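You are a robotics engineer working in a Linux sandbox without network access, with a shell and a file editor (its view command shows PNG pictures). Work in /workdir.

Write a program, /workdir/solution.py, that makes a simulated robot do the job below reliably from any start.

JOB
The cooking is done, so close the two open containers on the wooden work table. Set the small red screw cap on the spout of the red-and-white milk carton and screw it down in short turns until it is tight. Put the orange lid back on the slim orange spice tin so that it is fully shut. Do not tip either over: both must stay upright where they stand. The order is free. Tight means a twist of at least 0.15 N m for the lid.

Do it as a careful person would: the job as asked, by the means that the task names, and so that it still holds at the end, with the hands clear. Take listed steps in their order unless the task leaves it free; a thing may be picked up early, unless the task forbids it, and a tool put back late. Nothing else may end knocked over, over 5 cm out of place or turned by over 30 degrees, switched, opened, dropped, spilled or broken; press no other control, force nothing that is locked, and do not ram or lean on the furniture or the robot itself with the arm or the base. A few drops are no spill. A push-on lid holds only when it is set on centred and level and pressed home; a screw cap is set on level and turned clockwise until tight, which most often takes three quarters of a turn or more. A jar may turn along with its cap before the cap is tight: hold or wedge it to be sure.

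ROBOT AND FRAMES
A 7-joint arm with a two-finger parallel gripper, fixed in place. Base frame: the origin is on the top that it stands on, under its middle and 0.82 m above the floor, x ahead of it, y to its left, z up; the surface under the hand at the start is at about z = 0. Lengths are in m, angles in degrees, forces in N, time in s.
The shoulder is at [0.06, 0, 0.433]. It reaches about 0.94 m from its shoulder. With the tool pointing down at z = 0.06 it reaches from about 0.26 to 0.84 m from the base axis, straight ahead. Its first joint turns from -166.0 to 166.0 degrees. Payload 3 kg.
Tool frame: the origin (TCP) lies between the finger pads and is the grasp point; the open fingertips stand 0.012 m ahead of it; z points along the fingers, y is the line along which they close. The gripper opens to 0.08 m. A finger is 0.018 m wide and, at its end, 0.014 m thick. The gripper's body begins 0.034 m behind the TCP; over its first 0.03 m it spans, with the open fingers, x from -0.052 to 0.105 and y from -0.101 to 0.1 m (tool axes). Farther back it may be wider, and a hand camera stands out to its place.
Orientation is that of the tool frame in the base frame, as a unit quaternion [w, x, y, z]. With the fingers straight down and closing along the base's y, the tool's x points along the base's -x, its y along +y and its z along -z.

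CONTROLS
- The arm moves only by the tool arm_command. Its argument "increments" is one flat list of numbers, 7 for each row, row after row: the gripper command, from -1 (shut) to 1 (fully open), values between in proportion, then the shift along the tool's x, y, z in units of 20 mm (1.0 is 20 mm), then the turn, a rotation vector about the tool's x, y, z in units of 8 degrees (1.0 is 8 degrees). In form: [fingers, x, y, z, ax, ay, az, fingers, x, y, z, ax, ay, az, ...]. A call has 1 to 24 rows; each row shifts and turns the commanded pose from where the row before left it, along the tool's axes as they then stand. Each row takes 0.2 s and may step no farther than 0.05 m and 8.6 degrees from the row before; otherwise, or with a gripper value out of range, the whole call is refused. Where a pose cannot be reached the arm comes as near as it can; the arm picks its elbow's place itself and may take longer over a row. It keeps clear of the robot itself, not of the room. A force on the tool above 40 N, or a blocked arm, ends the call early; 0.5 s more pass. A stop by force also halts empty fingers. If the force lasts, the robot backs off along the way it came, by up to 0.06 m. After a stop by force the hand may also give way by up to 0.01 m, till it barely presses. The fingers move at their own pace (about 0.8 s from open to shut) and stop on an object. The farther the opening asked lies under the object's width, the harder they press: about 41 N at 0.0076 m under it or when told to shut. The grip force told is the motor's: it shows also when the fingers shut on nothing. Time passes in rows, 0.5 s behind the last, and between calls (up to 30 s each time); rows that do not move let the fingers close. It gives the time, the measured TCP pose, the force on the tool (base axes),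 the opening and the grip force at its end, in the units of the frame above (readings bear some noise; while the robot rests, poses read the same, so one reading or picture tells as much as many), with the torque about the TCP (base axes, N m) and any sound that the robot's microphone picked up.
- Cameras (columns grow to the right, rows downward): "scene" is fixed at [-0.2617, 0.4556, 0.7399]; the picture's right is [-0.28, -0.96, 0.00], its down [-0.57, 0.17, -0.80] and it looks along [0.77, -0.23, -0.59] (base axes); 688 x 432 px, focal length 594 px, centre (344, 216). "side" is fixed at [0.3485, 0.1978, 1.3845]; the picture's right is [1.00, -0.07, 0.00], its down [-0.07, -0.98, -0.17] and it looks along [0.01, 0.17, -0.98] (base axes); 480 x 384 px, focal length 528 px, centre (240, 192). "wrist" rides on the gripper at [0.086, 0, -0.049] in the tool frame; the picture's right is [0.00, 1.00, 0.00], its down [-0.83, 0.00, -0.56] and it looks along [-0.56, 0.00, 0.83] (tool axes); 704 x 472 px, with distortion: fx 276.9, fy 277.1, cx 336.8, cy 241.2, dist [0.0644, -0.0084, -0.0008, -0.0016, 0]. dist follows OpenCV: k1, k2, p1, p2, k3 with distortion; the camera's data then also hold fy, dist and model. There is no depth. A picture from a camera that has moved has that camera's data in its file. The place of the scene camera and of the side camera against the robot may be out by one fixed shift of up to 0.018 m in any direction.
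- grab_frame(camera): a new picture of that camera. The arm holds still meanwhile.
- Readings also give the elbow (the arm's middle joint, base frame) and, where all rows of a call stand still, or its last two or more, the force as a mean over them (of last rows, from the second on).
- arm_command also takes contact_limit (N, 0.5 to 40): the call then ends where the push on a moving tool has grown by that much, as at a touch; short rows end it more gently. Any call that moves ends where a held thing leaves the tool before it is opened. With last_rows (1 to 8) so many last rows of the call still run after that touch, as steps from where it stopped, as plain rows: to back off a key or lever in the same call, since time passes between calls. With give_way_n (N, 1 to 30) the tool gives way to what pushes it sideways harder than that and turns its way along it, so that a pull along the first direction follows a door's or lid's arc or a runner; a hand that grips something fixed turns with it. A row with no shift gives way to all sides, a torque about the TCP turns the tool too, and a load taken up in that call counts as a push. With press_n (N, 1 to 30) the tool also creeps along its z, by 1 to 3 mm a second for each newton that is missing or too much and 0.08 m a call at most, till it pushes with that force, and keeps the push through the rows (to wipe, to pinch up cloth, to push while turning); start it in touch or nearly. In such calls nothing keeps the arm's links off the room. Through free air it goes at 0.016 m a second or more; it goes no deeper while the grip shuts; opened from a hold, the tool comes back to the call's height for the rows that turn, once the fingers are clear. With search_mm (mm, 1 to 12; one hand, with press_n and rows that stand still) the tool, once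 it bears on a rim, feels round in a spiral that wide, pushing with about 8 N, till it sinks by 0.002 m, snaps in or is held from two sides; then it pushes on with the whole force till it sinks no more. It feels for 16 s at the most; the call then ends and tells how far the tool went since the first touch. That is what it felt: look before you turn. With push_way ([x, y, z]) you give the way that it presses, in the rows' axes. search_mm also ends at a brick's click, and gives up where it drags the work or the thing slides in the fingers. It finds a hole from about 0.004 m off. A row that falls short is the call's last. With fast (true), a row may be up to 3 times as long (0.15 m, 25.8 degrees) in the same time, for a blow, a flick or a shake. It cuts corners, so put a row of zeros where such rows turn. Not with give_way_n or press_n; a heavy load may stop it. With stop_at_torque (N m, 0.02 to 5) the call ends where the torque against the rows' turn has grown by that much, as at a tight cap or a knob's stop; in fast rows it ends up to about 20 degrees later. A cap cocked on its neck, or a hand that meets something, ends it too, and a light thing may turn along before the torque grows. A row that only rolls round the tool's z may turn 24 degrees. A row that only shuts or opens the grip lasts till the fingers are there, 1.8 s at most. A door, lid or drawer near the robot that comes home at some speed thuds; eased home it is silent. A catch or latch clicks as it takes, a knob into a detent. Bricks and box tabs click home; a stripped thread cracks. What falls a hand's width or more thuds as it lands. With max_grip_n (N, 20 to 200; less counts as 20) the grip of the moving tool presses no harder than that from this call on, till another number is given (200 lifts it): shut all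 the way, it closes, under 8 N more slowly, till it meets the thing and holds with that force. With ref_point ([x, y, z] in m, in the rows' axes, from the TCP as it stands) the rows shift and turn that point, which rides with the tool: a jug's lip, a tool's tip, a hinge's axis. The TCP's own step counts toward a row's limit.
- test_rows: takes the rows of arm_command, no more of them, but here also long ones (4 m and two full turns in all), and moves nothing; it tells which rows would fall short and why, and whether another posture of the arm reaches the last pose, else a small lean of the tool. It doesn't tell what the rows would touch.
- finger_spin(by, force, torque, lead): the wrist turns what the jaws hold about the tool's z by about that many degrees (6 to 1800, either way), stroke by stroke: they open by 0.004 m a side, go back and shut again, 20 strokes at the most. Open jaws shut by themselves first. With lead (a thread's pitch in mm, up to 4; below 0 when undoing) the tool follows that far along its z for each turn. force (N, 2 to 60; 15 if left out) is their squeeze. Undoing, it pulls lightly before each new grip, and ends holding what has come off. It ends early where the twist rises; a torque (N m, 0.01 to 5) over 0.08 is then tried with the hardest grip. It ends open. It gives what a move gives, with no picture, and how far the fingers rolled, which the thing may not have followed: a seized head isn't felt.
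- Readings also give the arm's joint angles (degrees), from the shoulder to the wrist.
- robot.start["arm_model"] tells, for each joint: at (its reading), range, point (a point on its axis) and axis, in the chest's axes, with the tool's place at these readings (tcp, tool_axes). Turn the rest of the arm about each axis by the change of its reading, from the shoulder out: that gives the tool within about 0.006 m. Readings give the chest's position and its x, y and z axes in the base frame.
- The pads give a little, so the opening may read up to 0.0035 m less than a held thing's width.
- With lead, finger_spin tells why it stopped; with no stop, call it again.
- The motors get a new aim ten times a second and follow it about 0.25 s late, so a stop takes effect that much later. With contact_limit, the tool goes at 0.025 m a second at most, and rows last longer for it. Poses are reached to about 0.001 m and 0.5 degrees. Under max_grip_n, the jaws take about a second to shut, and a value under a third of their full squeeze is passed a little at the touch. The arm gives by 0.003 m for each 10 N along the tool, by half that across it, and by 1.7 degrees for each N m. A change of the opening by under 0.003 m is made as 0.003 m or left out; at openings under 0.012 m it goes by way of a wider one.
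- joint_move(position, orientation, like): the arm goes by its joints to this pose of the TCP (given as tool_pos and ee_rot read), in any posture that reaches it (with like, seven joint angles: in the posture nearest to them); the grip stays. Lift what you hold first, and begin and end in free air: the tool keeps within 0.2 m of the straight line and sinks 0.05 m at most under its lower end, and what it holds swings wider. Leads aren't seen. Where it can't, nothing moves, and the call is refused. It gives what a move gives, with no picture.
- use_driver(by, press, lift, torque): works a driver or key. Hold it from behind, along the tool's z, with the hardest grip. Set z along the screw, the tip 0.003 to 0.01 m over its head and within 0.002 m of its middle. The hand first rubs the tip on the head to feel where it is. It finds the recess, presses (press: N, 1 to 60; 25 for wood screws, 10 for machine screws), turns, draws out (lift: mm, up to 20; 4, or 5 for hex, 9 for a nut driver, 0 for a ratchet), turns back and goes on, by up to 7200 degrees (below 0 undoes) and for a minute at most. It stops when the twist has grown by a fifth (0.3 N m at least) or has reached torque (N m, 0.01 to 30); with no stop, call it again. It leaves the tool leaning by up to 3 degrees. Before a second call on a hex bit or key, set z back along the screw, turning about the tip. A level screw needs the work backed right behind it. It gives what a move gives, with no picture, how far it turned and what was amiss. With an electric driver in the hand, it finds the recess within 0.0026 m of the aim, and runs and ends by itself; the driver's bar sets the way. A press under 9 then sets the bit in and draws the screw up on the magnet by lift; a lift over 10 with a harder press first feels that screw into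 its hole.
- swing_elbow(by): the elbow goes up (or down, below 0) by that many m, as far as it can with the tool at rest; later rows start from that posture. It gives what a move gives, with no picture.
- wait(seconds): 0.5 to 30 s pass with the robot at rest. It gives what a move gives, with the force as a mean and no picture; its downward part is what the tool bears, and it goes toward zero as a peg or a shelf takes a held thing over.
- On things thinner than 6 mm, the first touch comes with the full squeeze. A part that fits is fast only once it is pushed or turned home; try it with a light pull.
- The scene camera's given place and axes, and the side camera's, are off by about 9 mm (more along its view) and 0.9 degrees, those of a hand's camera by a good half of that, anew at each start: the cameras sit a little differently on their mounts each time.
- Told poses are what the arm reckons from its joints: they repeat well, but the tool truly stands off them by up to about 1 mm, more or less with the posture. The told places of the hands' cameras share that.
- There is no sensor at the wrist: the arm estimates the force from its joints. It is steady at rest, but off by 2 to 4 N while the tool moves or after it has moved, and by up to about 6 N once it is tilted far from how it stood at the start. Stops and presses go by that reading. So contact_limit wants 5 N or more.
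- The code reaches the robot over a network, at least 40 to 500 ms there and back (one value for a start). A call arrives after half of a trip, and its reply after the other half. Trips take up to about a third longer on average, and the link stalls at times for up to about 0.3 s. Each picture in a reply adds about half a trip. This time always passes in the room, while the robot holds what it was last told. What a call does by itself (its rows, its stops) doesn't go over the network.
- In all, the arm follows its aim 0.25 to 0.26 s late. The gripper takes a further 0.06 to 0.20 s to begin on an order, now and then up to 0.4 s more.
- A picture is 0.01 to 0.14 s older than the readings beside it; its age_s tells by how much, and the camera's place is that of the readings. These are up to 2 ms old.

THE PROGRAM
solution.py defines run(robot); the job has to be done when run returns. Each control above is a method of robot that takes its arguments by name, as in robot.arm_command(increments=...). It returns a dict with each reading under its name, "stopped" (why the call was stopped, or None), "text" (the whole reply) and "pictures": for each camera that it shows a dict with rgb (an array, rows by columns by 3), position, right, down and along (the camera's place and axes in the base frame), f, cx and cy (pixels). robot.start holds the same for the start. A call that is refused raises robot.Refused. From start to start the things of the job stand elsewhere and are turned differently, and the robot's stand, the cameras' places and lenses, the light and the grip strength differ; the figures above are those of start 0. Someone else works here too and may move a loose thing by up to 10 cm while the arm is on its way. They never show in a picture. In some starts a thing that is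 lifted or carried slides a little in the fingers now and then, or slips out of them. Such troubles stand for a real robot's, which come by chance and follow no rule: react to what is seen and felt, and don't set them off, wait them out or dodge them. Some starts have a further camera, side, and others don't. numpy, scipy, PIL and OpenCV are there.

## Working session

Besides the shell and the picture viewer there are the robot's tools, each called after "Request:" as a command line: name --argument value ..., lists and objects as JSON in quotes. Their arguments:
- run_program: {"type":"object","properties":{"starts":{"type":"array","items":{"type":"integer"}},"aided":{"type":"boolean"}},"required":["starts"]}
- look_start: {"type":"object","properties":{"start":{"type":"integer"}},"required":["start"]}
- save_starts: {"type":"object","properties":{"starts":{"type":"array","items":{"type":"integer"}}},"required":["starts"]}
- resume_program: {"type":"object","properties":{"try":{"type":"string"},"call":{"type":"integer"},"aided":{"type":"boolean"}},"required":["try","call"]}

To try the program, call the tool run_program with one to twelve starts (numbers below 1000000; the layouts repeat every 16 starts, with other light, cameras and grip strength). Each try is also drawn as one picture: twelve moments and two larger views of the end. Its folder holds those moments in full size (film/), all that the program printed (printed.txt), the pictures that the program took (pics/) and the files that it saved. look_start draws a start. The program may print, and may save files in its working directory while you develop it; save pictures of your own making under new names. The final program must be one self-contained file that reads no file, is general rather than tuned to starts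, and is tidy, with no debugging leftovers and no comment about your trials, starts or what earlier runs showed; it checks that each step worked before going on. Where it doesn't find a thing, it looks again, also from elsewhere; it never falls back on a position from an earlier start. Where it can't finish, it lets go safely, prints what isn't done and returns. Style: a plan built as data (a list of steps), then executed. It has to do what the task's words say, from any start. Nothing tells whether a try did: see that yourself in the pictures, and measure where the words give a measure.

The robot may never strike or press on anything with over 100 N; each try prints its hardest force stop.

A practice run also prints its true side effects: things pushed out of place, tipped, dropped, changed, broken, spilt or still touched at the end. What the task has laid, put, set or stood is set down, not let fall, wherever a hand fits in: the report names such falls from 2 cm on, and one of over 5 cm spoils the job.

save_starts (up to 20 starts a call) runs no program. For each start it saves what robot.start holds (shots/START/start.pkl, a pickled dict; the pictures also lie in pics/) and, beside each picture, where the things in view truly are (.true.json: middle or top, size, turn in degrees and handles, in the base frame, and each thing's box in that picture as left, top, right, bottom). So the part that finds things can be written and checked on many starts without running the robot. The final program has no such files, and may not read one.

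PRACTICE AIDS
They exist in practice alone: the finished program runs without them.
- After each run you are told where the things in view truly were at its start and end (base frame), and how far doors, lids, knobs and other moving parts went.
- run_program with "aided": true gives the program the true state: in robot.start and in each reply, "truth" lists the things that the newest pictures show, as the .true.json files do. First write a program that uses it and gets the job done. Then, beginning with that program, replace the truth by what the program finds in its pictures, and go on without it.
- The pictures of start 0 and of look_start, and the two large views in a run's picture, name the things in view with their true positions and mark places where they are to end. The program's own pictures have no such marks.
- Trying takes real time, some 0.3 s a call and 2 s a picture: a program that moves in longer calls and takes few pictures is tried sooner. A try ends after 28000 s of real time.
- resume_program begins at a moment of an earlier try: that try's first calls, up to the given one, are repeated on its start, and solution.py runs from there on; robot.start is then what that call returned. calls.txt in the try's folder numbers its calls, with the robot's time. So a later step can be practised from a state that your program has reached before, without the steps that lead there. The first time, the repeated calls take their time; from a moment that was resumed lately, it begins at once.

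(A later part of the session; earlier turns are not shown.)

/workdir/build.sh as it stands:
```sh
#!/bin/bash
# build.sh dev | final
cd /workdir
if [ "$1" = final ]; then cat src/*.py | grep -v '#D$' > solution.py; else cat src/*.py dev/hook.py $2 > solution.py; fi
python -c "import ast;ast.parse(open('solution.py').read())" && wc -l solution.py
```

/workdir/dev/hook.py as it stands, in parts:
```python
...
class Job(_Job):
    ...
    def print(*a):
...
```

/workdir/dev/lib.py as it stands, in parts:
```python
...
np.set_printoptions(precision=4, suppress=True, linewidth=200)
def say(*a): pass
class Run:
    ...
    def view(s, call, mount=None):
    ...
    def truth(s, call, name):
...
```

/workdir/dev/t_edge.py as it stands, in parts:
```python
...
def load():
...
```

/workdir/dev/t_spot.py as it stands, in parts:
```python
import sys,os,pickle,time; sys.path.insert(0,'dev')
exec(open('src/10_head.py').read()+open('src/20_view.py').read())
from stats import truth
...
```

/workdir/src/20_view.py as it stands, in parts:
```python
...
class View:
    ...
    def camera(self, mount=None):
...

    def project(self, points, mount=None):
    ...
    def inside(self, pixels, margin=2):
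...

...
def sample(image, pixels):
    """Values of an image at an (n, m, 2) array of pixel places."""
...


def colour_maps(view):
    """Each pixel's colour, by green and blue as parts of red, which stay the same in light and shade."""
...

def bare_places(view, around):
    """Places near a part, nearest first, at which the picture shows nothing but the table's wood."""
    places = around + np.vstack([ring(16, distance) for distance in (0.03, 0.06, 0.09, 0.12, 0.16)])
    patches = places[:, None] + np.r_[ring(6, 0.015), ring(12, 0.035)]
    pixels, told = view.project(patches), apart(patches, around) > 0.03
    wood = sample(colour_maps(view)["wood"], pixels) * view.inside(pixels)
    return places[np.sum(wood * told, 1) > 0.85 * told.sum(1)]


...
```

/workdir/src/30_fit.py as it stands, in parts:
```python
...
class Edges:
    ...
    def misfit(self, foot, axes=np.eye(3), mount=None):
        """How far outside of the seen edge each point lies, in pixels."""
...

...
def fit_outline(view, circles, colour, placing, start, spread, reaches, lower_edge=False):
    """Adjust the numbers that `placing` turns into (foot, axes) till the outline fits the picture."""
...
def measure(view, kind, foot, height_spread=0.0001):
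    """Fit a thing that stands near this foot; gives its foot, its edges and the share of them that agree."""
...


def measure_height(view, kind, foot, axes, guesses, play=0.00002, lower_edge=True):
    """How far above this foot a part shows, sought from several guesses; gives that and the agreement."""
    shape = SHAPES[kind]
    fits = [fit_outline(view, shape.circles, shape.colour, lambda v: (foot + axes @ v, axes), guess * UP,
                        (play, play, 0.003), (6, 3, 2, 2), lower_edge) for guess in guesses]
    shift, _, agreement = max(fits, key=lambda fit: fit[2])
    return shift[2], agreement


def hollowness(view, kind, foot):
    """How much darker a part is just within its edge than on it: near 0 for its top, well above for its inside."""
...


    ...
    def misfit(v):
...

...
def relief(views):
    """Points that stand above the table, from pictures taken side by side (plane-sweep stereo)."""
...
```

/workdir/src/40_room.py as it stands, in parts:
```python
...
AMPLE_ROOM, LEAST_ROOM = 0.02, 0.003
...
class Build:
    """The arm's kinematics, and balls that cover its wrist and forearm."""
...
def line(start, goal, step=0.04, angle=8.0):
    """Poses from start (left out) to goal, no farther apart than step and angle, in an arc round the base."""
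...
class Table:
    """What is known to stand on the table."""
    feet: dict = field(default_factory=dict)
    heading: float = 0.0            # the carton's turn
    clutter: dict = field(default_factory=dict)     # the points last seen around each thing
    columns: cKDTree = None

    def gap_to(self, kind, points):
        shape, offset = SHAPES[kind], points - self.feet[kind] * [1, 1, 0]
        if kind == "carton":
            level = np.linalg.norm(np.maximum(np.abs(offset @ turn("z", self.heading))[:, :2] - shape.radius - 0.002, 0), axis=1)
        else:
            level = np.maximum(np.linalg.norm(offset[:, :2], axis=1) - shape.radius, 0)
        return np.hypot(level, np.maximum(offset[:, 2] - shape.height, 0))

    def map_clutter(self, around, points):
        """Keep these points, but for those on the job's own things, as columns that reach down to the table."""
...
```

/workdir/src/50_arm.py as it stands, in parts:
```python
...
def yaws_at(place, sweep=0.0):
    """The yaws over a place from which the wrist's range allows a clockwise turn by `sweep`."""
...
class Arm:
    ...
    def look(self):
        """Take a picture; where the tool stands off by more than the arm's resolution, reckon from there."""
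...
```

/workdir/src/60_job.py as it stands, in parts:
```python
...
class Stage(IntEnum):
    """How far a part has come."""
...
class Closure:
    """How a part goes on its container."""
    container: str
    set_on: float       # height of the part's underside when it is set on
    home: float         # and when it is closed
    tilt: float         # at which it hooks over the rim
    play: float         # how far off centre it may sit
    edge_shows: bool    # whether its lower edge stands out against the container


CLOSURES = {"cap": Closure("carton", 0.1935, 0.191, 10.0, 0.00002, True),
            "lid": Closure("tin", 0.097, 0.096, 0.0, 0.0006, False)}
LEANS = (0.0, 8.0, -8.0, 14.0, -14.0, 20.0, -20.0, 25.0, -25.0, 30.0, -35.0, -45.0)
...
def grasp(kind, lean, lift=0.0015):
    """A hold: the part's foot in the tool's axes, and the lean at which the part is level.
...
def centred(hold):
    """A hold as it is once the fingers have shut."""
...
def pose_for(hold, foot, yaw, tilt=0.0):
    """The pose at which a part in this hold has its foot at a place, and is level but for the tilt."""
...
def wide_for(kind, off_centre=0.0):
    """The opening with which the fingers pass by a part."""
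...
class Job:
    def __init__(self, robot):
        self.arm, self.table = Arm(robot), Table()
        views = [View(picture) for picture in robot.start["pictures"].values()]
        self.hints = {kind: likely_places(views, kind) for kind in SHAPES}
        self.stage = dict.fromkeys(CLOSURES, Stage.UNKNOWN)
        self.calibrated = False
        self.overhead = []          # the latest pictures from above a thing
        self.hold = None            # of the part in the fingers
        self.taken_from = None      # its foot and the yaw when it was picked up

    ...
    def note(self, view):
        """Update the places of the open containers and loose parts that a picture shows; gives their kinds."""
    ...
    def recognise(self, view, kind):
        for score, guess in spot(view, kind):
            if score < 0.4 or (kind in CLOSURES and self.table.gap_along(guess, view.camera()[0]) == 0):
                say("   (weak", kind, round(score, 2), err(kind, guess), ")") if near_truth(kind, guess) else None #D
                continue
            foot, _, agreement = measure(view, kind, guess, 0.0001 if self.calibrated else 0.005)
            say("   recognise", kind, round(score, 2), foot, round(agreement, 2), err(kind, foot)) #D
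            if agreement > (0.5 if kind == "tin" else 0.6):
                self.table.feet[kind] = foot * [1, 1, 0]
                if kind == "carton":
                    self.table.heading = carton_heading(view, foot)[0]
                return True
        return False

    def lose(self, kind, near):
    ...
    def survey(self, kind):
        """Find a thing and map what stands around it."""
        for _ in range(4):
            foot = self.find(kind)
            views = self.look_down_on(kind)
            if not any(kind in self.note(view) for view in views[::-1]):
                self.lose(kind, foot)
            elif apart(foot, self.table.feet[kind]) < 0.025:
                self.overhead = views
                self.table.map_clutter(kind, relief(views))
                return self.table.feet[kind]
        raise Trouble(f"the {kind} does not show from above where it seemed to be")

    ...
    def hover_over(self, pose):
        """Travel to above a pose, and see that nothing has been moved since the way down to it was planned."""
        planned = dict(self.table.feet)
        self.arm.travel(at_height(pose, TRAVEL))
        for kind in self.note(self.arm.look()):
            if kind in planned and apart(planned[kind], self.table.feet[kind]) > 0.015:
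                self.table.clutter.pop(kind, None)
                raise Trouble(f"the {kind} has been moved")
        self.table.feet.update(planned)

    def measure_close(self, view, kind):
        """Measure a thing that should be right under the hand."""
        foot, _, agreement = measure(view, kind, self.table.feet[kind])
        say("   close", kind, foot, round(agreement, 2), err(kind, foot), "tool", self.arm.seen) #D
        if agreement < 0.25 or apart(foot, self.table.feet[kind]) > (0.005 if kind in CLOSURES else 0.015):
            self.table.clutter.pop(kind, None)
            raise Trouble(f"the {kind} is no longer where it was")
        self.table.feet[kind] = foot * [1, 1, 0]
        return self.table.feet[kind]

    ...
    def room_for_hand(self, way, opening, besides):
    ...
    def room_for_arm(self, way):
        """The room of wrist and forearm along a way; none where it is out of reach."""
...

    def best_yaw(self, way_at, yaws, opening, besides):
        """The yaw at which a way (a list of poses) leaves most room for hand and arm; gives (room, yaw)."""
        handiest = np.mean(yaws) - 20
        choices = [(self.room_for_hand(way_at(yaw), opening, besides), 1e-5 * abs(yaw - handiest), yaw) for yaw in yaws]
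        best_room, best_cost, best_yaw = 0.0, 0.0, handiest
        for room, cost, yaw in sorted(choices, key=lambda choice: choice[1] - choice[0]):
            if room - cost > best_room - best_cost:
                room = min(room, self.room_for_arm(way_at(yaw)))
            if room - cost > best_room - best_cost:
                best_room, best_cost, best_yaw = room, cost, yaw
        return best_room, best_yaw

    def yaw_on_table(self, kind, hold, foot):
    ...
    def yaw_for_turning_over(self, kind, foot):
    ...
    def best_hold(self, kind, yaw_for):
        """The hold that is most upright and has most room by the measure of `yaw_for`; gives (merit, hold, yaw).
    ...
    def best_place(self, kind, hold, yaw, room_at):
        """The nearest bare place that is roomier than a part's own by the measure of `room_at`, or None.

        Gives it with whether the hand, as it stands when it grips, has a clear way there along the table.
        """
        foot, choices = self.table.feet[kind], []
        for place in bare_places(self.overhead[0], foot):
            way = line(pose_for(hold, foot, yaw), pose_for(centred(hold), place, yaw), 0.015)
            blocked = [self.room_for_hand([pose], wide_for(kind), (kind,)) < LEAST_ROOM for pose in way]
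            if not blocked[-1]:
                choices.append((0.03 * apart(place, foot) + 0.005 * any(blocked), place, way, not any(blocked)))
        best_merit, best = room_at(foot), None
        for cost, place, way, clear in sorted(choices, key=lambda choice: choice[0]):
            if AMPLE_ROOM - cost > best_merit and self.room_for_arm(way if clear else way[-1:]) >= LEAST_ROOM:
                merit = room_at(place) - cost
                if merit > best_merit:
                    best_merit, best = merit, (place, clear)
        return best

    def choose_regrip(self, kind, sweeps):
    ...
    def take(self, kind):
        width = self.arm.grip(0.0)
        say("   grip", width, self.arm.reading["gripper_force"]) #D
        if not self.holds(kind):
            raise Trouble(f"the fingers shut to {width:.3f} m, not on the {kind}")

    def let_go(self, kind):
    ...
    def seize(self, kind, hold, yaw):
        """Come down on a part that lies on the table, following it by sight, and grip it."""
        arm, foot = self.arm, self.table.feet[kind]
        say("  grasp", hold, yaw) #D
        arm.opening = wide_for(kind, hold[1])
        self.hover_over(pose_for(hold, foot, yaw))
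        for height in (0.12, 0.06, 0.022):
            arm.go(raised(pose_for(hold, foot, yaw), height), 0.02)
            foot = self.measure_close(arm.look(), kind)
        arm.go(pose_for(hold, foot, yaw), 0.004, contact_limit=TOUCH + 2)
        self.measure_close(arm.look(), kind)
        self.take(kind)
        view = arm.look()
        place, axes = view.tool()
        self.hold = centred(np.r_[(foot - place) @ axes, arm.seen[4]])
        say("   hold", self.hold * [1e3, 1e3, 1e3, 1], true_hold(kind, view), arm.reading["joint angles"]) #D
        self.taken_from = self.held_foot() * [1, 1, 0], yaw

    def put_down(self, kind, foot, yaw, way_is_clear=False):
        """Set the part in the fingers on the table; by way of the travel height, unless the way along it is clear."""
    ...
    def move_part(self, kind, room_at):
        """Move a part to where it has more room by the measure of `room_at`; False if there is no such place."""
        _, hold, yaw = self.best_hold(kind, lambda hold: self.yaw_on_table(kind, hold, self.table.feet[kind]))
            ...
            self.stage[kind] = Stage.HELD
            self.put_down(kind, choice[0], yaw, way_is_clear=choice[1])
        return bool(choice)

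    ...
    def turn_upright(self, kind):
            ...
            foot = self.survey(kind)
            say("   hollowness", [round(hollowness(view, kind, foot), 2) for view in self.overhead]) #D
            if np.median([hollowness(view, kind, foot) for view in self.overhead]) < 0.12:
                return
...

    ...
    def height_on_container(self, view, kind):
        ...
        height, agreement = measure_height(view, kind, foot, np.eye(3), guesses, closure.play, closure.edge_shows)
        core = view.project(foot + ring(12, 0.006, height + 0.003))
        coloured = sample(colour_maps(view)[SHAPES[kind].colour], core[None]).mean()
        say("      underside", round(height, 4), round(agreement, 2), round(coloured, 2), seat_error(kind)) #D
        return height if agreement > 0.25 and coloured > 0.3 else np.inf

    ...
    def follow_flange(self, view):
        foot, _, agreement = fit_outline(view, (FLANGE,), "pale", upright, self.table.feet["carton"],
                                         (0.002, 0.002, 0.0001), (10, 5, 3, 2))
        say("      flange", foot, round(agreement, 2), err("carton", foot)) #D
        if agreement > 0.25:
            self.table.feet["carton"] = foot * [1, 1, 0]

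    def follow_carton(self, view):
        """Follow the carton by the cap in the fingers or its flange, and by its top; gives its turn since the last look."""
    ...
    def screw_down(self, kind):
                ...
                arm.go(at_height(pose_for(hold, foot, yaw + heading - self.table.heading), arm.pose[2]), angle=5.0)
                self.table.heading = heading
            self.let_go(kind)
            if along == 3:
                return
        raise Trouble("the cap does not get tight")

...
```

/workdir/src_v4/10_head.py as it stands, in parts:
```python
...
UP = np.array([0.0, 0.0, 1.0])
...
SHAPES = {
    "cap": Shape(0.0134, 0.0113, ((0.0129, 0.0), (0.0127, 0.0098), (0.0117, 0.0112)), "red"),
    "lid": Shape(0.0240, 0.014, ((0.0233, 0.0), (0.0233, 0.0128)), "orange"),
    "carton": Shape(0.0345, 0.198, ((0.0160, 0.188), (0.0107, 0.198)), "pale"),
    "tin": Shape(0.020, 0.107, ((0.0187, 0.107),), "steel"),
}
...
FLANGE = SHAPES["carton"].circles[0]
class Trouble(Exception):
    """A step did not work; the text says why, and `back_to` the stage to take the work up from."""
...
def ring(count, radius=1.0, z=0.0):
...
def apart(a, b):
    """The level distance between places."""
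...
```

View /workdir/v/a.png

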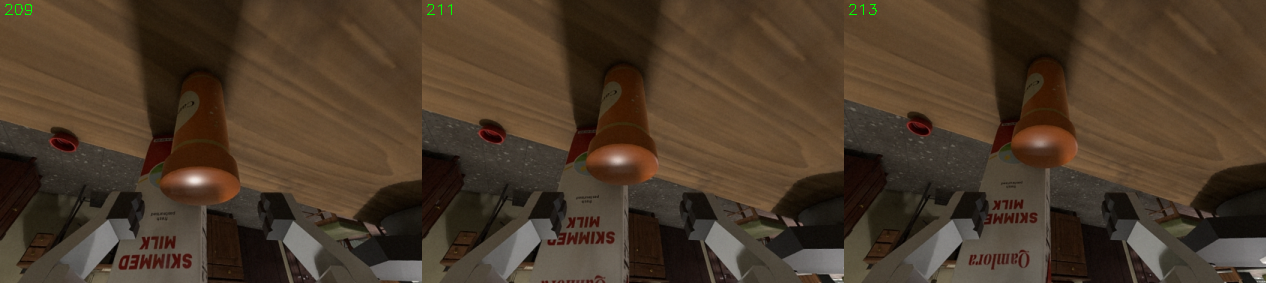

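```bash
cd /workdir && cat > dev/t_col.py <<'EOF'
import sys; sys.path.insert(0,'dev')
from lib import *
NAMES = {'carton': 'milk carton', 'tin': 'cinnamon tin', 'cap': 'lid', 'lid': 'cinnamon tin lid'}
res={}
for d in sorted(glob.glob('runs/029*')+glob.glob('runs/025*')):
    r=Run('/workdir/'+d); T={}; n=0
    for c in range(1,len(r.log)+1):
        for t in r.log[c-1][2].get('truth',[]) or []: T[t['name']]=t
        if c not in r.file: continue
        last=[l for l in r.log[:c] if 'gripper_width' in l[2]]
        if not last or last[-1][2]['gripper_force']>10: continue
        v=None
        for kind in CLOSURES:
            cont=T.get(NAMES[CLOSURES[kind].container]); part=T.get(NAMES[kind])
            if not cont: continue
            p=last[-1][2]['tool_pos']; H=SHAPES[CLOSURES[kind].container].height
            if apart(p,cont['centre'])>0.04 or p[2]>H+0.18: continue
            v=v or r.view(c); m=colour_maps(v)[SHAPES[kind].colour]
            on=part is not None and apart(part['centre'],cont['centre'])<0.004
            foot=np.array(cont['centre'])*[1,1,0]; R=SHAPES[kind].radius
            h=part['centre'][2]-SHAPES[kind].height/2 if on else CLOSURES[kind].home
            f=lambda pts: sample(m,v.project(foot+pts)[None]).mean()
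            res.setdefault((kind,on),[]).append([f(ring(12,0.006,h+0.003)), f(ring(24,0.75*R,h+0.004)), f(ring(24,0.7*R,h+SHAPES[kind].height-0.003)), f(np.r_[ring(12,0.35*R,h+SHAPES[kind].height-0.004),ring(24,0.7*R,h+SHAPES[kind].height-0.004)])])
for k,v in res.items():
    v=np.array(v); print(k,len(v)); print(np.percentile(v,[0,5,50,95,100],axis=0).round(2))
EOF
python dev/t_col.py
```

```text
('cap', np.False_) 203
[[0.   0.   0.   0.  ]
 [0.   0.   0.   0.  ]
 [0.   0.   0.   0.  ]
 [0.57 0.   0.15 0.19]
 [0.64 0.   0.41 0.23]]
('cap', np.True_) 267
[[0.14 0.45 0.17 0.18]
 [0.45 0.52 0.28 0.24]
 [0.92 0.92 0.8  0.88]
 [1.   1.   1.   1.  ]
 [1.   1.   1.   1.  ]]
('lid', np.True_) 59
[[0.   0.65 0.45 0.35]
 [0.15 0.73 0.51 0.58]
 [1.   0.96 0.95 0.99]
 [1.   1.   1.   1.  ]
 [1.   1.   1.   1.  ]]
```

```bash
cd /workdir && cat dev/t_grasp.py | head -40; for s in 32 43 46; do echo == $s; awk '/turning room/{n++} n==1' runs/029_start$s/dbg.txt | head -20 | cut -c1-140; done; grep -n 'hollowness' runs/029_start{32,43,46}/dbg.txt | cut -c1-150
```

```text
import sys,time; sys.path.insert(0,'/workdir/dev')
import lib
from lib import *
lib.say=lambda *a: print(*a) if '-v' in sys.argv else None
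class FakeArm(Arm):
    def __init__(s,st): s.build=Build(st)
print(condensed(np.zeros((0,3))).shape)
for name,sets in (('023_start15',((17,19,21),(23,25,27))),('023_start15',((17,19,21),(30,32,34))),('020_start0',((15,17,19),(23,25,27))),('020_start0',((15,17,19),(30,32,34))),('023_start7',((15,17,19),(21,23,25))),('023_start5',((15,17,19),(21,23,25)))):
    r=Run(name); st=pickle.load(open('/workdir/shots/%s/start.pkl'%name.split('start')[1],'rb'))
    ca=r.truth(sets[0][0],'milk carton'); cap=r.truth(sets[1][0],'lid')
    job=Job.__new__(Job); job.arm=FakeArm(st); job.table=T=Table(feet={'carton':np.r_[ca['centre'][:2],0],'cap':np.r_[cap['centre'][:2],0]},heading=ca['yaw'])
    for k,cs in zip(('carton','cap'),sets): T.map_clutter(k,relief([r.view(c) for c in cs]))
    t=time.time(); h,y=job.choose_grasp('cap'); print(name,h,y,job.best_yaw('cap',h,T.feet['cap'],('cap',)),round(time.time()-t,1))
== 32
[97]    turning room 0.0 55.66182978533155
[97]   move to None
[97] PRINT Could not see that the cap lies right side up: there is no room to turn the cap over
[98] STEP see that the cap lies right side up 149.1
[104]    recognise carton 1.0 [0.3095 0.2187 0.    ] 0.98 err [-1.5 -0.3]
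[104]    recognise tin 0.74 [0.4369 0.5817 0.    ] 0.42 err [-8.1 -0.3]
[104]    recognise cap 0.92 [0.3387 0.1627 0.    ] 0.51 err [-2.3  1.7]
[104]    recognise lid 1.0 [ 0.4454  0.4819 -0.    ] 0.96 err [-7.6  0.9]
[104]    recognise carton 1.0 [0.3099 0.2186 0.    ] 0.96 err [-1.1 -0.4]
[104]    recognise tin 0.53 [ 0.3171  0.1808 -0.    ] 0.0 err [-127.9 -401.2]
[104]    recognise cap 0.96 [0.3404 0.1606 0.    ] 0.53 err [-0.6 -0.4]
[104]    recognise lid 1.0 [ 0.4458  0.4817 -0.    ] 0.99 err [-7.2  0.7]
[104]    recognise carton 0.6 [0.3101 0.2185 0.    ] 1.0 err [-0.9 -0.5]
[104]    recognise tin 1.0 [0.4375 0.5817 0.    ] 0.8 err [-7.5 -0.3]
[104]    recognise cap 0.97 [0.3398 0.1594 0.    ] 0.47 err [-1.2 -1.6]
[104]    recognise lid 0.96 [ 0.446   0.4815 -0.    ] 0.95 err [-7.   0.5]
[104]   look for cap from [  0.3425   0.1646   0.42    25.6618 -10.    ]
[106]    recognise carton 0.69 [0.309  0.2187 0.    ] 0.93 err [-2.  -0.3]
[106]    recognise tin 1.0 [0.4358 0.5811 0.    ] 0.88 err [-9.2 -0.9]
[106]    recognise cap 0.95 [0.3393 0.1606 0.    ] 0.53 err [-1.7 -0.4]
== 43
[71]    turning room 0.0 83.96383890277589
[71]    lean 8.0 0.0 room 0.0099 yaw 249
[71]    lean 8.0 0.023 room 0.0172 yaw 219
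[71]    lean 8.0 -0.023 room 0.0077 yaw 249
[71]    lean -8.0 0.0 room 0.0097 yaw 74
[71]    lean -8.0 0.023 room 0.0135 yaw 104
[71]    lean -8.0 -0.023 room 0.0171 yaw 39
[71]    lean 14.0 0.0 room 0.02 yaw 214
[71]   move to None
[71] PRINT Could not see that the cap lies right side up: there is no room to turn the cap over
[72] STEP see that the cap lies right side up 69.8
[78]    recognise cap 0.96 [0.45   0.6168 0.    ] 0.75 err [ 1.  -0.2]
[78]    recognise lid 0.93 [0.4888 0.5157 0.    ] 0.77 err [-0.2 -0.3]
[78]    hollowness [np.float32(0.27), np.float32(0.49), np.float32(0.46)]
== 46
[61]    turning room 0.0 47.31955003723343
[61]    lean 0.0 0.0 room 0.0181 yaw 132
[61]    lean 8.0 0.0 room 0.02 yaw 127
[61]   move to None
[61] PRINT Could not see that the cap lies right side up: there is no room to turn the cap over
[62] STEP see that the cap lies right side up 81.8
[68]    recognise cap 0.98 [0.6799 0.2121 0.    ] 0.75 err [-0.1 -0.9]
[68]    recognise lid 0.87 [ 0.4591  0.4788 -0.    ] 0.89 err [ 6.1 -2.2]
[68]    hollowness [np.float32(0.36), np.float32(0.5), np.float32(0.42)]
runs/029_start32/dbg.txt:27:[27]    hollowness [np.float32(-0.07), np.float32(-0.12), np.float32(-0.11)]
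runs/029_start32/dbg.txt:134:[97]    hollowness [np.float32(0.38), np.float32(0.33), np.float32(0.28)]
runs/029_start32/dbg.txt:339:[181]    hollowness [np.float32(0.32), np.float32(0.31), np.float32(0.25)]
runs/029_start32/dbg.txt:348:[188]    hollowness [np.float32(0.43), np.float32(0.36), np.float32(0.33)]
runs/029_start32/dbg.txt:366:[195]    hollowness [np.float32(0.32), np.float32(0.33), np.float32(0.34)]
runs/029_start32/dbg.txt:377:[208]    hollowness [np.float32(-0.1), np.float32(-0.1), np.float32(-0.07)]
runs/029_start32/dbg.txt:403:[234]    hollowness [np.float32(-0.1), np.float32(-0.1), np.float32(-0.1)]
runs/029_start43/dbg.txt:23:[25]    hollowness [np.float32(-0.02), np.float32(-0.07), np.float32(-0.1)]
runs/029_start43/dbg.txt:85:[71]    hollowness [np.float32(0.41), np.float32(0.45), np.float32(0.44)]
runs/029_start43/dbg.txt:99:[78]    hollowness [np.float32(0.27), np.float32(0.49), np.float32(0.46)]
runs/029_start43/dbg.txt:113:[85]    hollowness [np.float32(0.36), np.float32(0.44), np.float32(0.43)]
runs/029_start43/dbg.txt:127:[92]    hollowness [np.float32(0.27), np.float32(0.38), np.float32(0.43)]
runs/029_start43/dbg.txt:141:[99]    hollowness [np.float32(0.42), np.float32(0.5), np.float32(0.48)]
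runs/029_start43/dbg.txt:164:[112]    hollowness [np.float32(-0.04), np.float32(-0.06), np.float32(-0.07)]
runs/029_start43/dbg.txt:212:[141]    hollowness [np.float32(-0.06), np.float32(-0.11), np.float32(-0.07)]
runs/029_start46/dbg.txt:23:[25]    hollowness [np.float32(-0.06), np.float32(-0.04), np.float32(-0.04)]
runs/029_start46/dbg.txt:65:[61]    hollowness [np.float32(0.38), np.float32(0.53), np.float32(0.41)]
runs/029_start46/dbg.txt:74:[68]    hollowness [np.float32(0.36), np.float32(0.5), np.float32(0.42)]
runs/029_start46/dbg.txt:82:[75]    hollowness [np.float32(0.4), np.float32(0.54), np.float32(0.43)]
runs/029_start46/dbg.txt:90:[82]    hollowness [np.float32(0.3), np.float32(0.53), np.float32(0.46)]
runs/029_start46/dbg.txt:98:[89]    hollowness [np.float32(0.13), np.float32(0.15), np.float32(0.31)]
runs/029_start46/dbg.txt:115:[102]    hollowness [np.float32(-0.07), np.float32(-0.12), np.float32(-0.12)]
runs/029_start46/dbg.txt:174:[129]    hollowness [np.float32(-0.06), np.float32(-0.11), np.float32(-0.12)]
```

```bash
cd /workdir && python - <<'EOF'
import sys; sys.path.insert(0,'dev')
from lib import *
ims=[];crops=[]
for name,c in (('029_start32',104),('029_start43',78),('029_start46',68)):
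    r=Run(name); v=r.view(c); t=[r.truth(k,'lid') for k in range(c-6,c+1)]; t=[x for x in t if x][-1]
    im=v.rgb[:,:,::-1].copy(); f=np.array(t['centre'])*[1,1,0]
    px=v.project(f+0.005*UP).astype(int)
    cr=cv2.resize(im[px[1]-25:px[1]+25,px[0]-25:px[0]+25],(300,300),interpolation=cv2.INTER_CUBIC)
    ff,e,a=measure(v,'cap',f)
    for p,m in zip(e.pixels,e.misfit(ff)): cv2.circle(cr,tuple(((p-px+25+0.5)*6).astype(int)),1,(0,255,0) if abs(m)<0.8 else (255,0,255),-1)
    crops.append(cv2.copyMakeBorder(cr,0,0,0,192,0)); print(a,len(e.points),e.sought)
    for p in v.project(bare_places(v,f)): cv2.circle(im,tuple(p.astype(int)),2,(0,255,0),-1)
    ims.append(cv2.resize(im,(492,330),interpolation=cv2.INTER_AREA))
cv2.imwrite('v/a.png',np.vstack([np.hstack(ims),np.hstack(crops)]))
EOF
```

```text
0.5217391304347826 89 92
0.782608695652174 89 92
0.7391304347826086 88 92
```

View /workdir/v/a.png

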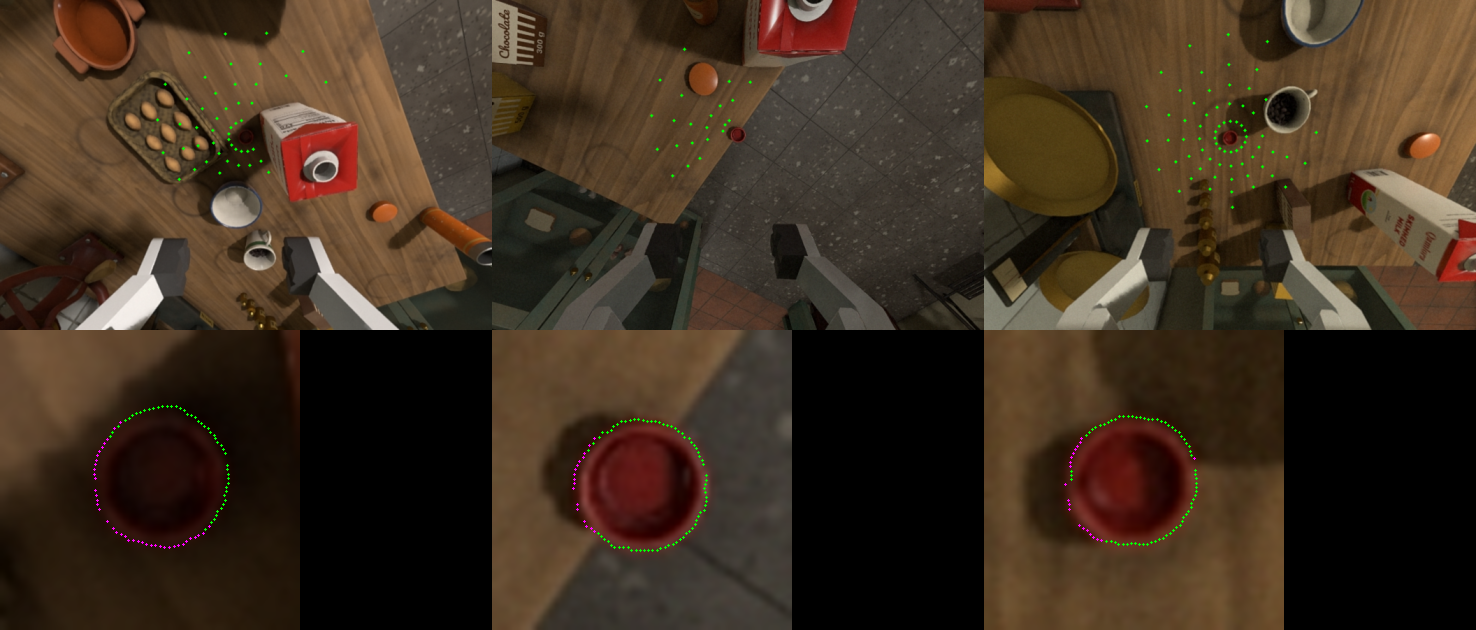

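```bash
cd /workdir && cp -r src src_v5 && python - <<'EOF'
def sub(p, pairs):
    s=open(p).read()
    for a,b in pairs:
        assert s.count(a)==1,(p,s.count(a),a)
        s=s.replace(a,b)
    open(p,'w').write(s)

sub('src/20_view.py',[('''def bare_places(view, around):
    """Places near a part, nearest first, at which the picture shows nothing but the table's wood."""
    places = around + np.vstack([ring(16, distance) for distance in (0.03, 0.06, 0.09, 0.12, 0.16)])
    patches = places[:, None] + np.r_[ring(6, 0.015), ring(12, 0.035)]
    pixels, told = view.project(patches), apart(patches, around) > 0.03
    wood = sample(colour_maps(view)["wood"], pixels) * view.inside(pixels)
    return places[np.sum(wood * told, 1) > 0.85 * told.sum(1)]
''','''def bare_places(views, around):
    """Places round a part, and well in reach, at which one of the pictures shows nothing but the table's wood."""
    distances = (0.03, 0.06, 0.09, 0.12, 0.16, 0.20, 0.25, 0.30, 0.35, 0.40, 0.46)
    places = around + np.vstack([ring(max(16, int(120 * distance)), distance) for distance in distances])
    patches = places[:, None] + np.r_[ring(6, 0.015), ring(12, 0.035)]
    told, bare = apart(patches, around) > 0.03, False
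    for view in views:
        pixels = view.project(patches)
        wood = sample(colour_maps(view)["wood"], pixels) * view.inside(pixels)
        bare = bare | (np.sum(wood * told, 1) > 0.85 * told.sum(1))
    return places[bare & (np.abs(apart(places, [0, 0]) - 0.54) < 0.20)]
''')])

sub('src/30_fit.py',[('''def measure_height(''','''def measure_around(view, circles, colour, foot):
    """Fit an outline from a foot and from a little to each side of it; gives the best foot and its agreement."""
    fits = [fit_outline(view, circles, colour, upright, foot + shift, (0.005, 0.005, 0.0001), (8, 5, 3, 2, 2))
            for shift in np.r_[np.zeros((1, 3)), ring(6, 0.004)]]
    foot, _, agreement = max(fits, key=lambda fit: fit[2])
    return foot * [1, 1, 0], agreement


def measure_height(''')])

sub('src/40_room.py',[('''    heading: float = 0.0            # the carton's turn
''','''    seen_from: dict = field(default_factory=dict)   # the distance from which each foot was measured
    heading: float = 0.0                            # the carton's turn
'''),
('''    def gap_to(self''','''    def update(self, kind, foot, camera):
        """Take a new measure of a thing, unless it only confirms one from nearer by; gives whether it was taken."""
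        distance = np.linalg.norm(camera - foot - SHAPES[kind].height * UP)
        known = kind in self.feet and apart(foot, self.feet[kind]) < 0.015
        if known and distance > max(self.seen_from[kind], 0.36) + 0.03:
            return False
        self.feet[kind], self.seen_from[kind] = foot * [1, 1, 0], distance
        return True

    def gap_to(self''')])

sub('src/60_job.py',[
('''    edge_shows: bool    # whether its lower edge stands out against the container
''','''    edge_shows: bool    # whether its lower edge stands out against the container
    hides_rim: float    # the height on the part at which its colour hides the container's bare rim
'''),
('0.00002, True)','0.00002, True, 0.004)'),('0.0006, False)','0.0006, False, 0.011)'),
('''        self.overhead = []          # the latest pictures from above a thing''','''        self.overhead = {}          # the latest pictures from above each thing'''),
('''            if agreement > (0.5 if kind == "tin" else 0.6):
                self.table.feet[kind] = foot * [1, 1, 0]
                if kind == "carton":
''','''            if agreement + score / 2 > 0.9:
                if self.table.update(kind, foot, view.camera()[0]) and kind == "carton":
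'''),
('self.overhead = views','self.overhead[kind] = views'),
('''                raise Trouble(f"the {kind} has been moved")
        self.table.feet.update(planned)
''','''                raise Trouble(f"the {kind} has been moved")
'''),
('''        foot, _, agreement = measure(view, kind, self.table.feet[kind])
''','''        foot, agreement = measure_around(view, SHAPES[kind].circles, SHAPES[kind].colour, self.table.feet[kind])
'''),
('''        if agreement < 0.25 or apart(foot, self.table.feet[kind]) > (0.005 if kind in CLOSURES else 0.015):''',
 '''        if agreement < 0.25 or apart(foot, self.table.feet[kind]) > (0.006 if kind in CLOSURES else 0.015):'''),
('''        self.table.feet[kind] = foot * [1, 1, 0]
        return self.table.feet[kind]

    def calibrate''','''        self.table.update(kind, foot, view.camera()[0])
        return foot

    def calibrate'''),
('''        for place in bare_places(self.overhead[0], foot):
            way = line(pose_for(hold, foot, yaw), pose_for(centred(hold), place, yaw), 0.015)
            blocked = [self.room_for_hand([pose], wide_for(kind), (kind,)) < LEAST_ROOM for pose in way]
            if not blocked[-1]:
                choices.append((0.03 * apart(place, foot) + 0.005 * any(blocked), place, way, not any(blocked)))
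        best_merit, best = room_at(foot), None
        for cost, place, way, clear in sorted(choices, key=lambda choice: choice[0]):
            if AMPLE_ROOM - cost > best_merit and self.room_for_arm(way if clear else way[-1:]) >= LEAST_ROOM:
                merit = room_at(place) - cost
                if merit > best_merit:
                    best_merit, best = merit, (place, clear)
        return best
''','''        for place in sorted(bare_places([views[0] for views in self.overhead.values()], foot), key=lambda p: apart(p, foot)):
            cost = 0.02 * apart(place, foot)
            if AMPLE_ROOM - cost <= best_merit:
                break
            if self.table.room(place + ring(12, 0.03, 0.015), besides=(kind,)) < AMPLE_ROOM / 2:
                continue
            merit = room_at(place) - cost
            if merit > best_merit:
                way = line(pose_for(hold, foot, yaw), pose_for(centred(hold), place, yaw), 0.015)
                slides = apart(place, foot) < 0.17 and self.has_room(way, kind)
                room, last_yaw = (AMPLE_ROOM, yaw) if slides else self.yaw_on_table(kind, centred(hold), place)
                merit -= 0.004 * (not slides)
                if merit > best_merit and room >= 2 * LEAST_ROOM:
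                    best_merit, best = merit, (place, last_yaw, slides)
        return best
'''),
('''        Gives it with whether the hand, as it stands when it grips, has a clear way there along the table.
        """
        foot, choices = self.table.feet[kind], []
''','''        Gives it with the yaw for setting the part down, and whether there is a clear way to it along the table.
        """
        foot = self.table.feet[kind]
        best_merit, best = room_at(foot), None
'''),
('''    def best_yaw(self''','''    def has_room(self, way, kind):
        return self.room_for_hand(way, wide_for(kind), (kind,)) >= LEAST_ROOM and self.room_for_arm(way) >= LEAST_ROOM

    def best_yaw(self'''),
('self.put_down(kind, choice[0], yaw, way_is_clear=choice[1])','self.put_down(kind, *choice)'),
('''hollowness(view, kind, foot), 2) for view in self.overhead]''','''hollowness(view, kind, foot), 2) for view in self.overhead[kind]]'''),
('''for view in self.overhead]) < 0.12''','''for view in self.overhead[kind]]) < 0.08'''),
('''        core = view.project(foot + ring(12, 0.006, height + 0.003))
''','''        core = view.project(foot + ring(24, 0.72 * SHAPES[kind].radius, height + closure.hides_rim))
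'''),
('agreement > 0.25 and coloured > 0.3','agreement > 0.25 and coloured > 0.25'),
('''        foot, _, agreement = fit_outline(view, (FLANGE,), "pale", upright, self.table.feet["carton"],
                                         (0.002, 0.002, 0.0001), (10, 5, 3, 2))
''','''        foot, agreement = measure_around(view, (FLANGE,), "pale", self.table.feet["carton"])
'''),
('''        if agreement > 0.25:
            self.table.feet["carton"] = foot * [1, 1, 0]
''','''        if agreement > 0.3:
            self.table.feet["carton"] = foot
'''),
('''                self.table.heading = heading
            self.let_go(kind)
''','''                self.table.heading = heading
                self.follow_carton(arm.look())
            self.let_go(kind)
'''),
('''        self.take(kind)
        self.hold = hold
''','''        self.take(kind)
        self.hold = hold
'''),
('''            raise Trouble(f"the fingers shut to {width:.3f} m, not on the {kind}")
''','''            self.lose(kind, self.arm.pose[:3])
            raise Trouble(f"the fingers shut to {width:.3f} m, not on the {kind}", Stage.LOOSE)
'''),
])
EOF
cat > dev/t_place.py <<'EOF'
import sys,time; sys.path.insert(0,'/workdir/dev')
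import lib
from lib import *
class FakeArm(Arm):
    def __init__(s,st): s.build=Build(st)
def fake(name, ends):
    r=Run(name); st=pickle.load(open('/workdir/shots/%s/start.pkl'%name.split('start')[1],'rb'))
    job=Job.__new__(Job); job.arm=FakeArm(st); job.table=T=Table(); job.overhead={}; job.calibrated=True; job.stage=dict.fromkeys(CLOSURES,Stage.LOOSE)
    for k,e in ends:
        cs=[c for c in r.file if c<=e][-3:]; vs=[r.view(c) for c in cs]
        for v in vs: job.note(v)
        job.overhead[k]=vs; T.map_clutter(k,relief(vs))
    return job
if __name__=='__main__':
  for name,e in (('029_start32',97),('029_start43',71),('029_start46',61),('029_start38',85),('029_start47',88)):
    txt=open('/workdir/runs/%s/dbg.txt'%name).read()
    import re
    e0=int(re.search(r'\[(\d+)\] STEP see that the cap',txt).group(1))
    job=fake(name,(('carton',e0),('cap',e))); print(name,job.table.feet)
    t=time.time(); _,hold,yaw=job.best_hold('cap',lambda h: job.yaw_on_table('cap',h,job.table.feet['cap'])); print('  hold',hold,yaw,round(time.time()-t,1))
    if hold is None: continue
    t=time.time(); ch=job.best_place('cap',hold,yaw,lambda p: job.yaw_for_turning_over('cap',p)[0]); print('  place',ch,ch and job.yaw_for_turning_over('cap',ch[0]),round(time.time()-t,1))
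EOF
python dev/t_place.py
```

```text
Traceback (most recent call last):
  File "/workdir/dev/t_place.py", line 19, in <module>
    job=fake(name,(('carton',e0),('cap',e))); print(name,job.table.feet)
  File "/workdir/dev/t_place.py", line 11, in fake
    for v in vs: job.note(v)
                 ~~~~~~~~^^^
  File "<string>", line 837, in note
  File "<string>", line 845, in recognise
NameError: name 'err' is not defined
```

```bash
cd /workdir && sed -i 's/^def say(\*a): pass/def say(*a): pass\ndef err(*a): return ""\ndef near_truth(*a): return False\ndef seat_error(*a): return ""/' dev/lib.py && python dev/t_place.py
```

```text
029_start32 {'carton': array([0.3093, 0.2189, 0.    ]), 'lid': array([ 0.4453,  0.4816, -0.    ]), 'cap': array([0.339 , 0.1629, 0.    ]), 'tin': array([0.4374, 0.5817, 0.    ])}
  hold None None 8.3
029_start43 {'carton': array([0.3859, 0.4836, 0.    ]), 'tin': array([ 0.4671,  0.4271, -0.    ]), 'lid': array([0.4901, 0.5151, 0.    ]), 'cap': array([0.4486, 0.6166, 0.    ])}
  hold [ 0.0014  0.      0.0154 14.    ] 218.96383890277588 1.8
  place (array([0.2304, 0.343 , 0.    ]), np.float64(86.11140323262198), np.False_) (0.02, np.float64(121.11140323262198)) 2.5
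029_start46 {'carton': array([0.5624, 0.4883, 0.    ]), 'tin': array([0.5338, 0.5928, 0.    ]), 'cap': array([0.6798, 0.212 , 0.    ]), 'lid': array([ 0.4554,  0.482 , -0.    ])}
  hold [0.0008 0.     0.0147 8.    ] 127.3195500372334 0.6
  place (array([0.3979, 0.3146, 0.    ]), np.float64(68.33193455816873), np.False_) (0.02, np.float64(93.33193455816873)) 30.1
029_start38 {'carton': array([ 0.3166, -0.0522,  0.    ]), 'tin': array([ 0.7864,  0.0859, -0.    ]), 'cap': array([ 0.5093, -0.0539,  0.    ]), 'lid': array([ 0.6103,  0.0194, -0.    ])}
  hold [0.0008 0.     0.0147 8.    ] 63.96426022615478 0.9
  place (array([0.4863, 0.0016, 0.    ]), np.float64(63.96426022615478), np.True_) (0.02, np.float64(95.18637816218)) 19.9
029_start47 {'carton': array([0.3159, 0.2339, 0.    ]), 'lid': array([ 0.4502,  0.4786, -0.    ]), 'tin': array([0.5819, 0.5074, 0.    ]), 'cap': array([0.2802, 0.3165, 0.    ])}
  hold [ -0.0032   0.0226   0.0179 -35.    ] 158.4861329617821 4.7
  place (array([0.365 , 0.4014, 0.    ]), np.float64(158.4861329617821), True) (0.02, np.float64(152.71551850197727)) 10.7
```

```bash
cd /workdir && cat > dev/t_32.py <<'EOF'
import sys,time; sys.path.insert(0,'/workdir/dev')
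from t_place import *
job=fake('029_start32',(('carton',20),('cap',97))); T=job.table; f=T.feet['cap']
print(T.gap_to('carton',f[None]+0.01*UP), T.heading)
for lean in (0,14,-14,20,-20,25,-25,30,-30,33,-35,-40,-45,-50):
  out=[]
  for off in (0,0.0226,-0.0226):
    for dx in (0,0.006,-0.006):
      hold=grasp('cap',lean)+[dx,off,0,0]
      rooms=[(job.room_for_hand([pose_for(hold,f,y)],wide_for('cap',off),('cap',)),y) for y in yaws_at(f)]
      r,y=max(rooms)
      if r>0: out.append('off%.0f dx%.0f: %.1f@%.0f arm %.1f'%(off*1e3,dx*1e3,r*1e3,y,1e3*job.room_for_arm([pose_for(hold,f,y)])))
  print(lean,out)
EOF
python dev/t_32.py
```

```text
[0.0268] 24.040303146684572
0 []
14 ['off-23 dx-6: 1.1@141 arm -21.4']
-14 []
20 ['off0 dx-6: 0.8@111 arm -8.5', 'off23 dx-6: 0.8@81 arm -4.5', 'off-23 dx0: 0.9@136 arm -13.9', 'off-23 dx-6: 1.3@121 arm -8.4']
-20 []
25 ['off0 dx0: 0.6@111 arm 2.7', 'off0 dx-6: 0.2@111 arm 4.9', 'off23 dx0: 0.4@106 arm 4.7', 'off23 dx-6: 0.1@106 arm 7.0', 'off-23 dx0: 0.3@131 arm -1.9', 'off-23 dx6: 0.5@131 arm -3.3', 'off-23 dx-6: 0.5@116 arm 5.1']
-25 []
30 ['off0 dx6: 0.1@121 arm 13.7', 'off-23 dx0: 0.6@111 arm 17.3', 'off-23 dx6: 0.2@131 arm 9.7']
-30 []
33 ['off23 dx-6: 0.3@81 arm 20.0', 'off-23 dx-6: 0.2@116 arm 20.0']
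-35 []
-40 []
-45 []
-50 []
```

```bash
cd /workdir && ./build.sh dev
```

```text
1477 solution.py
```

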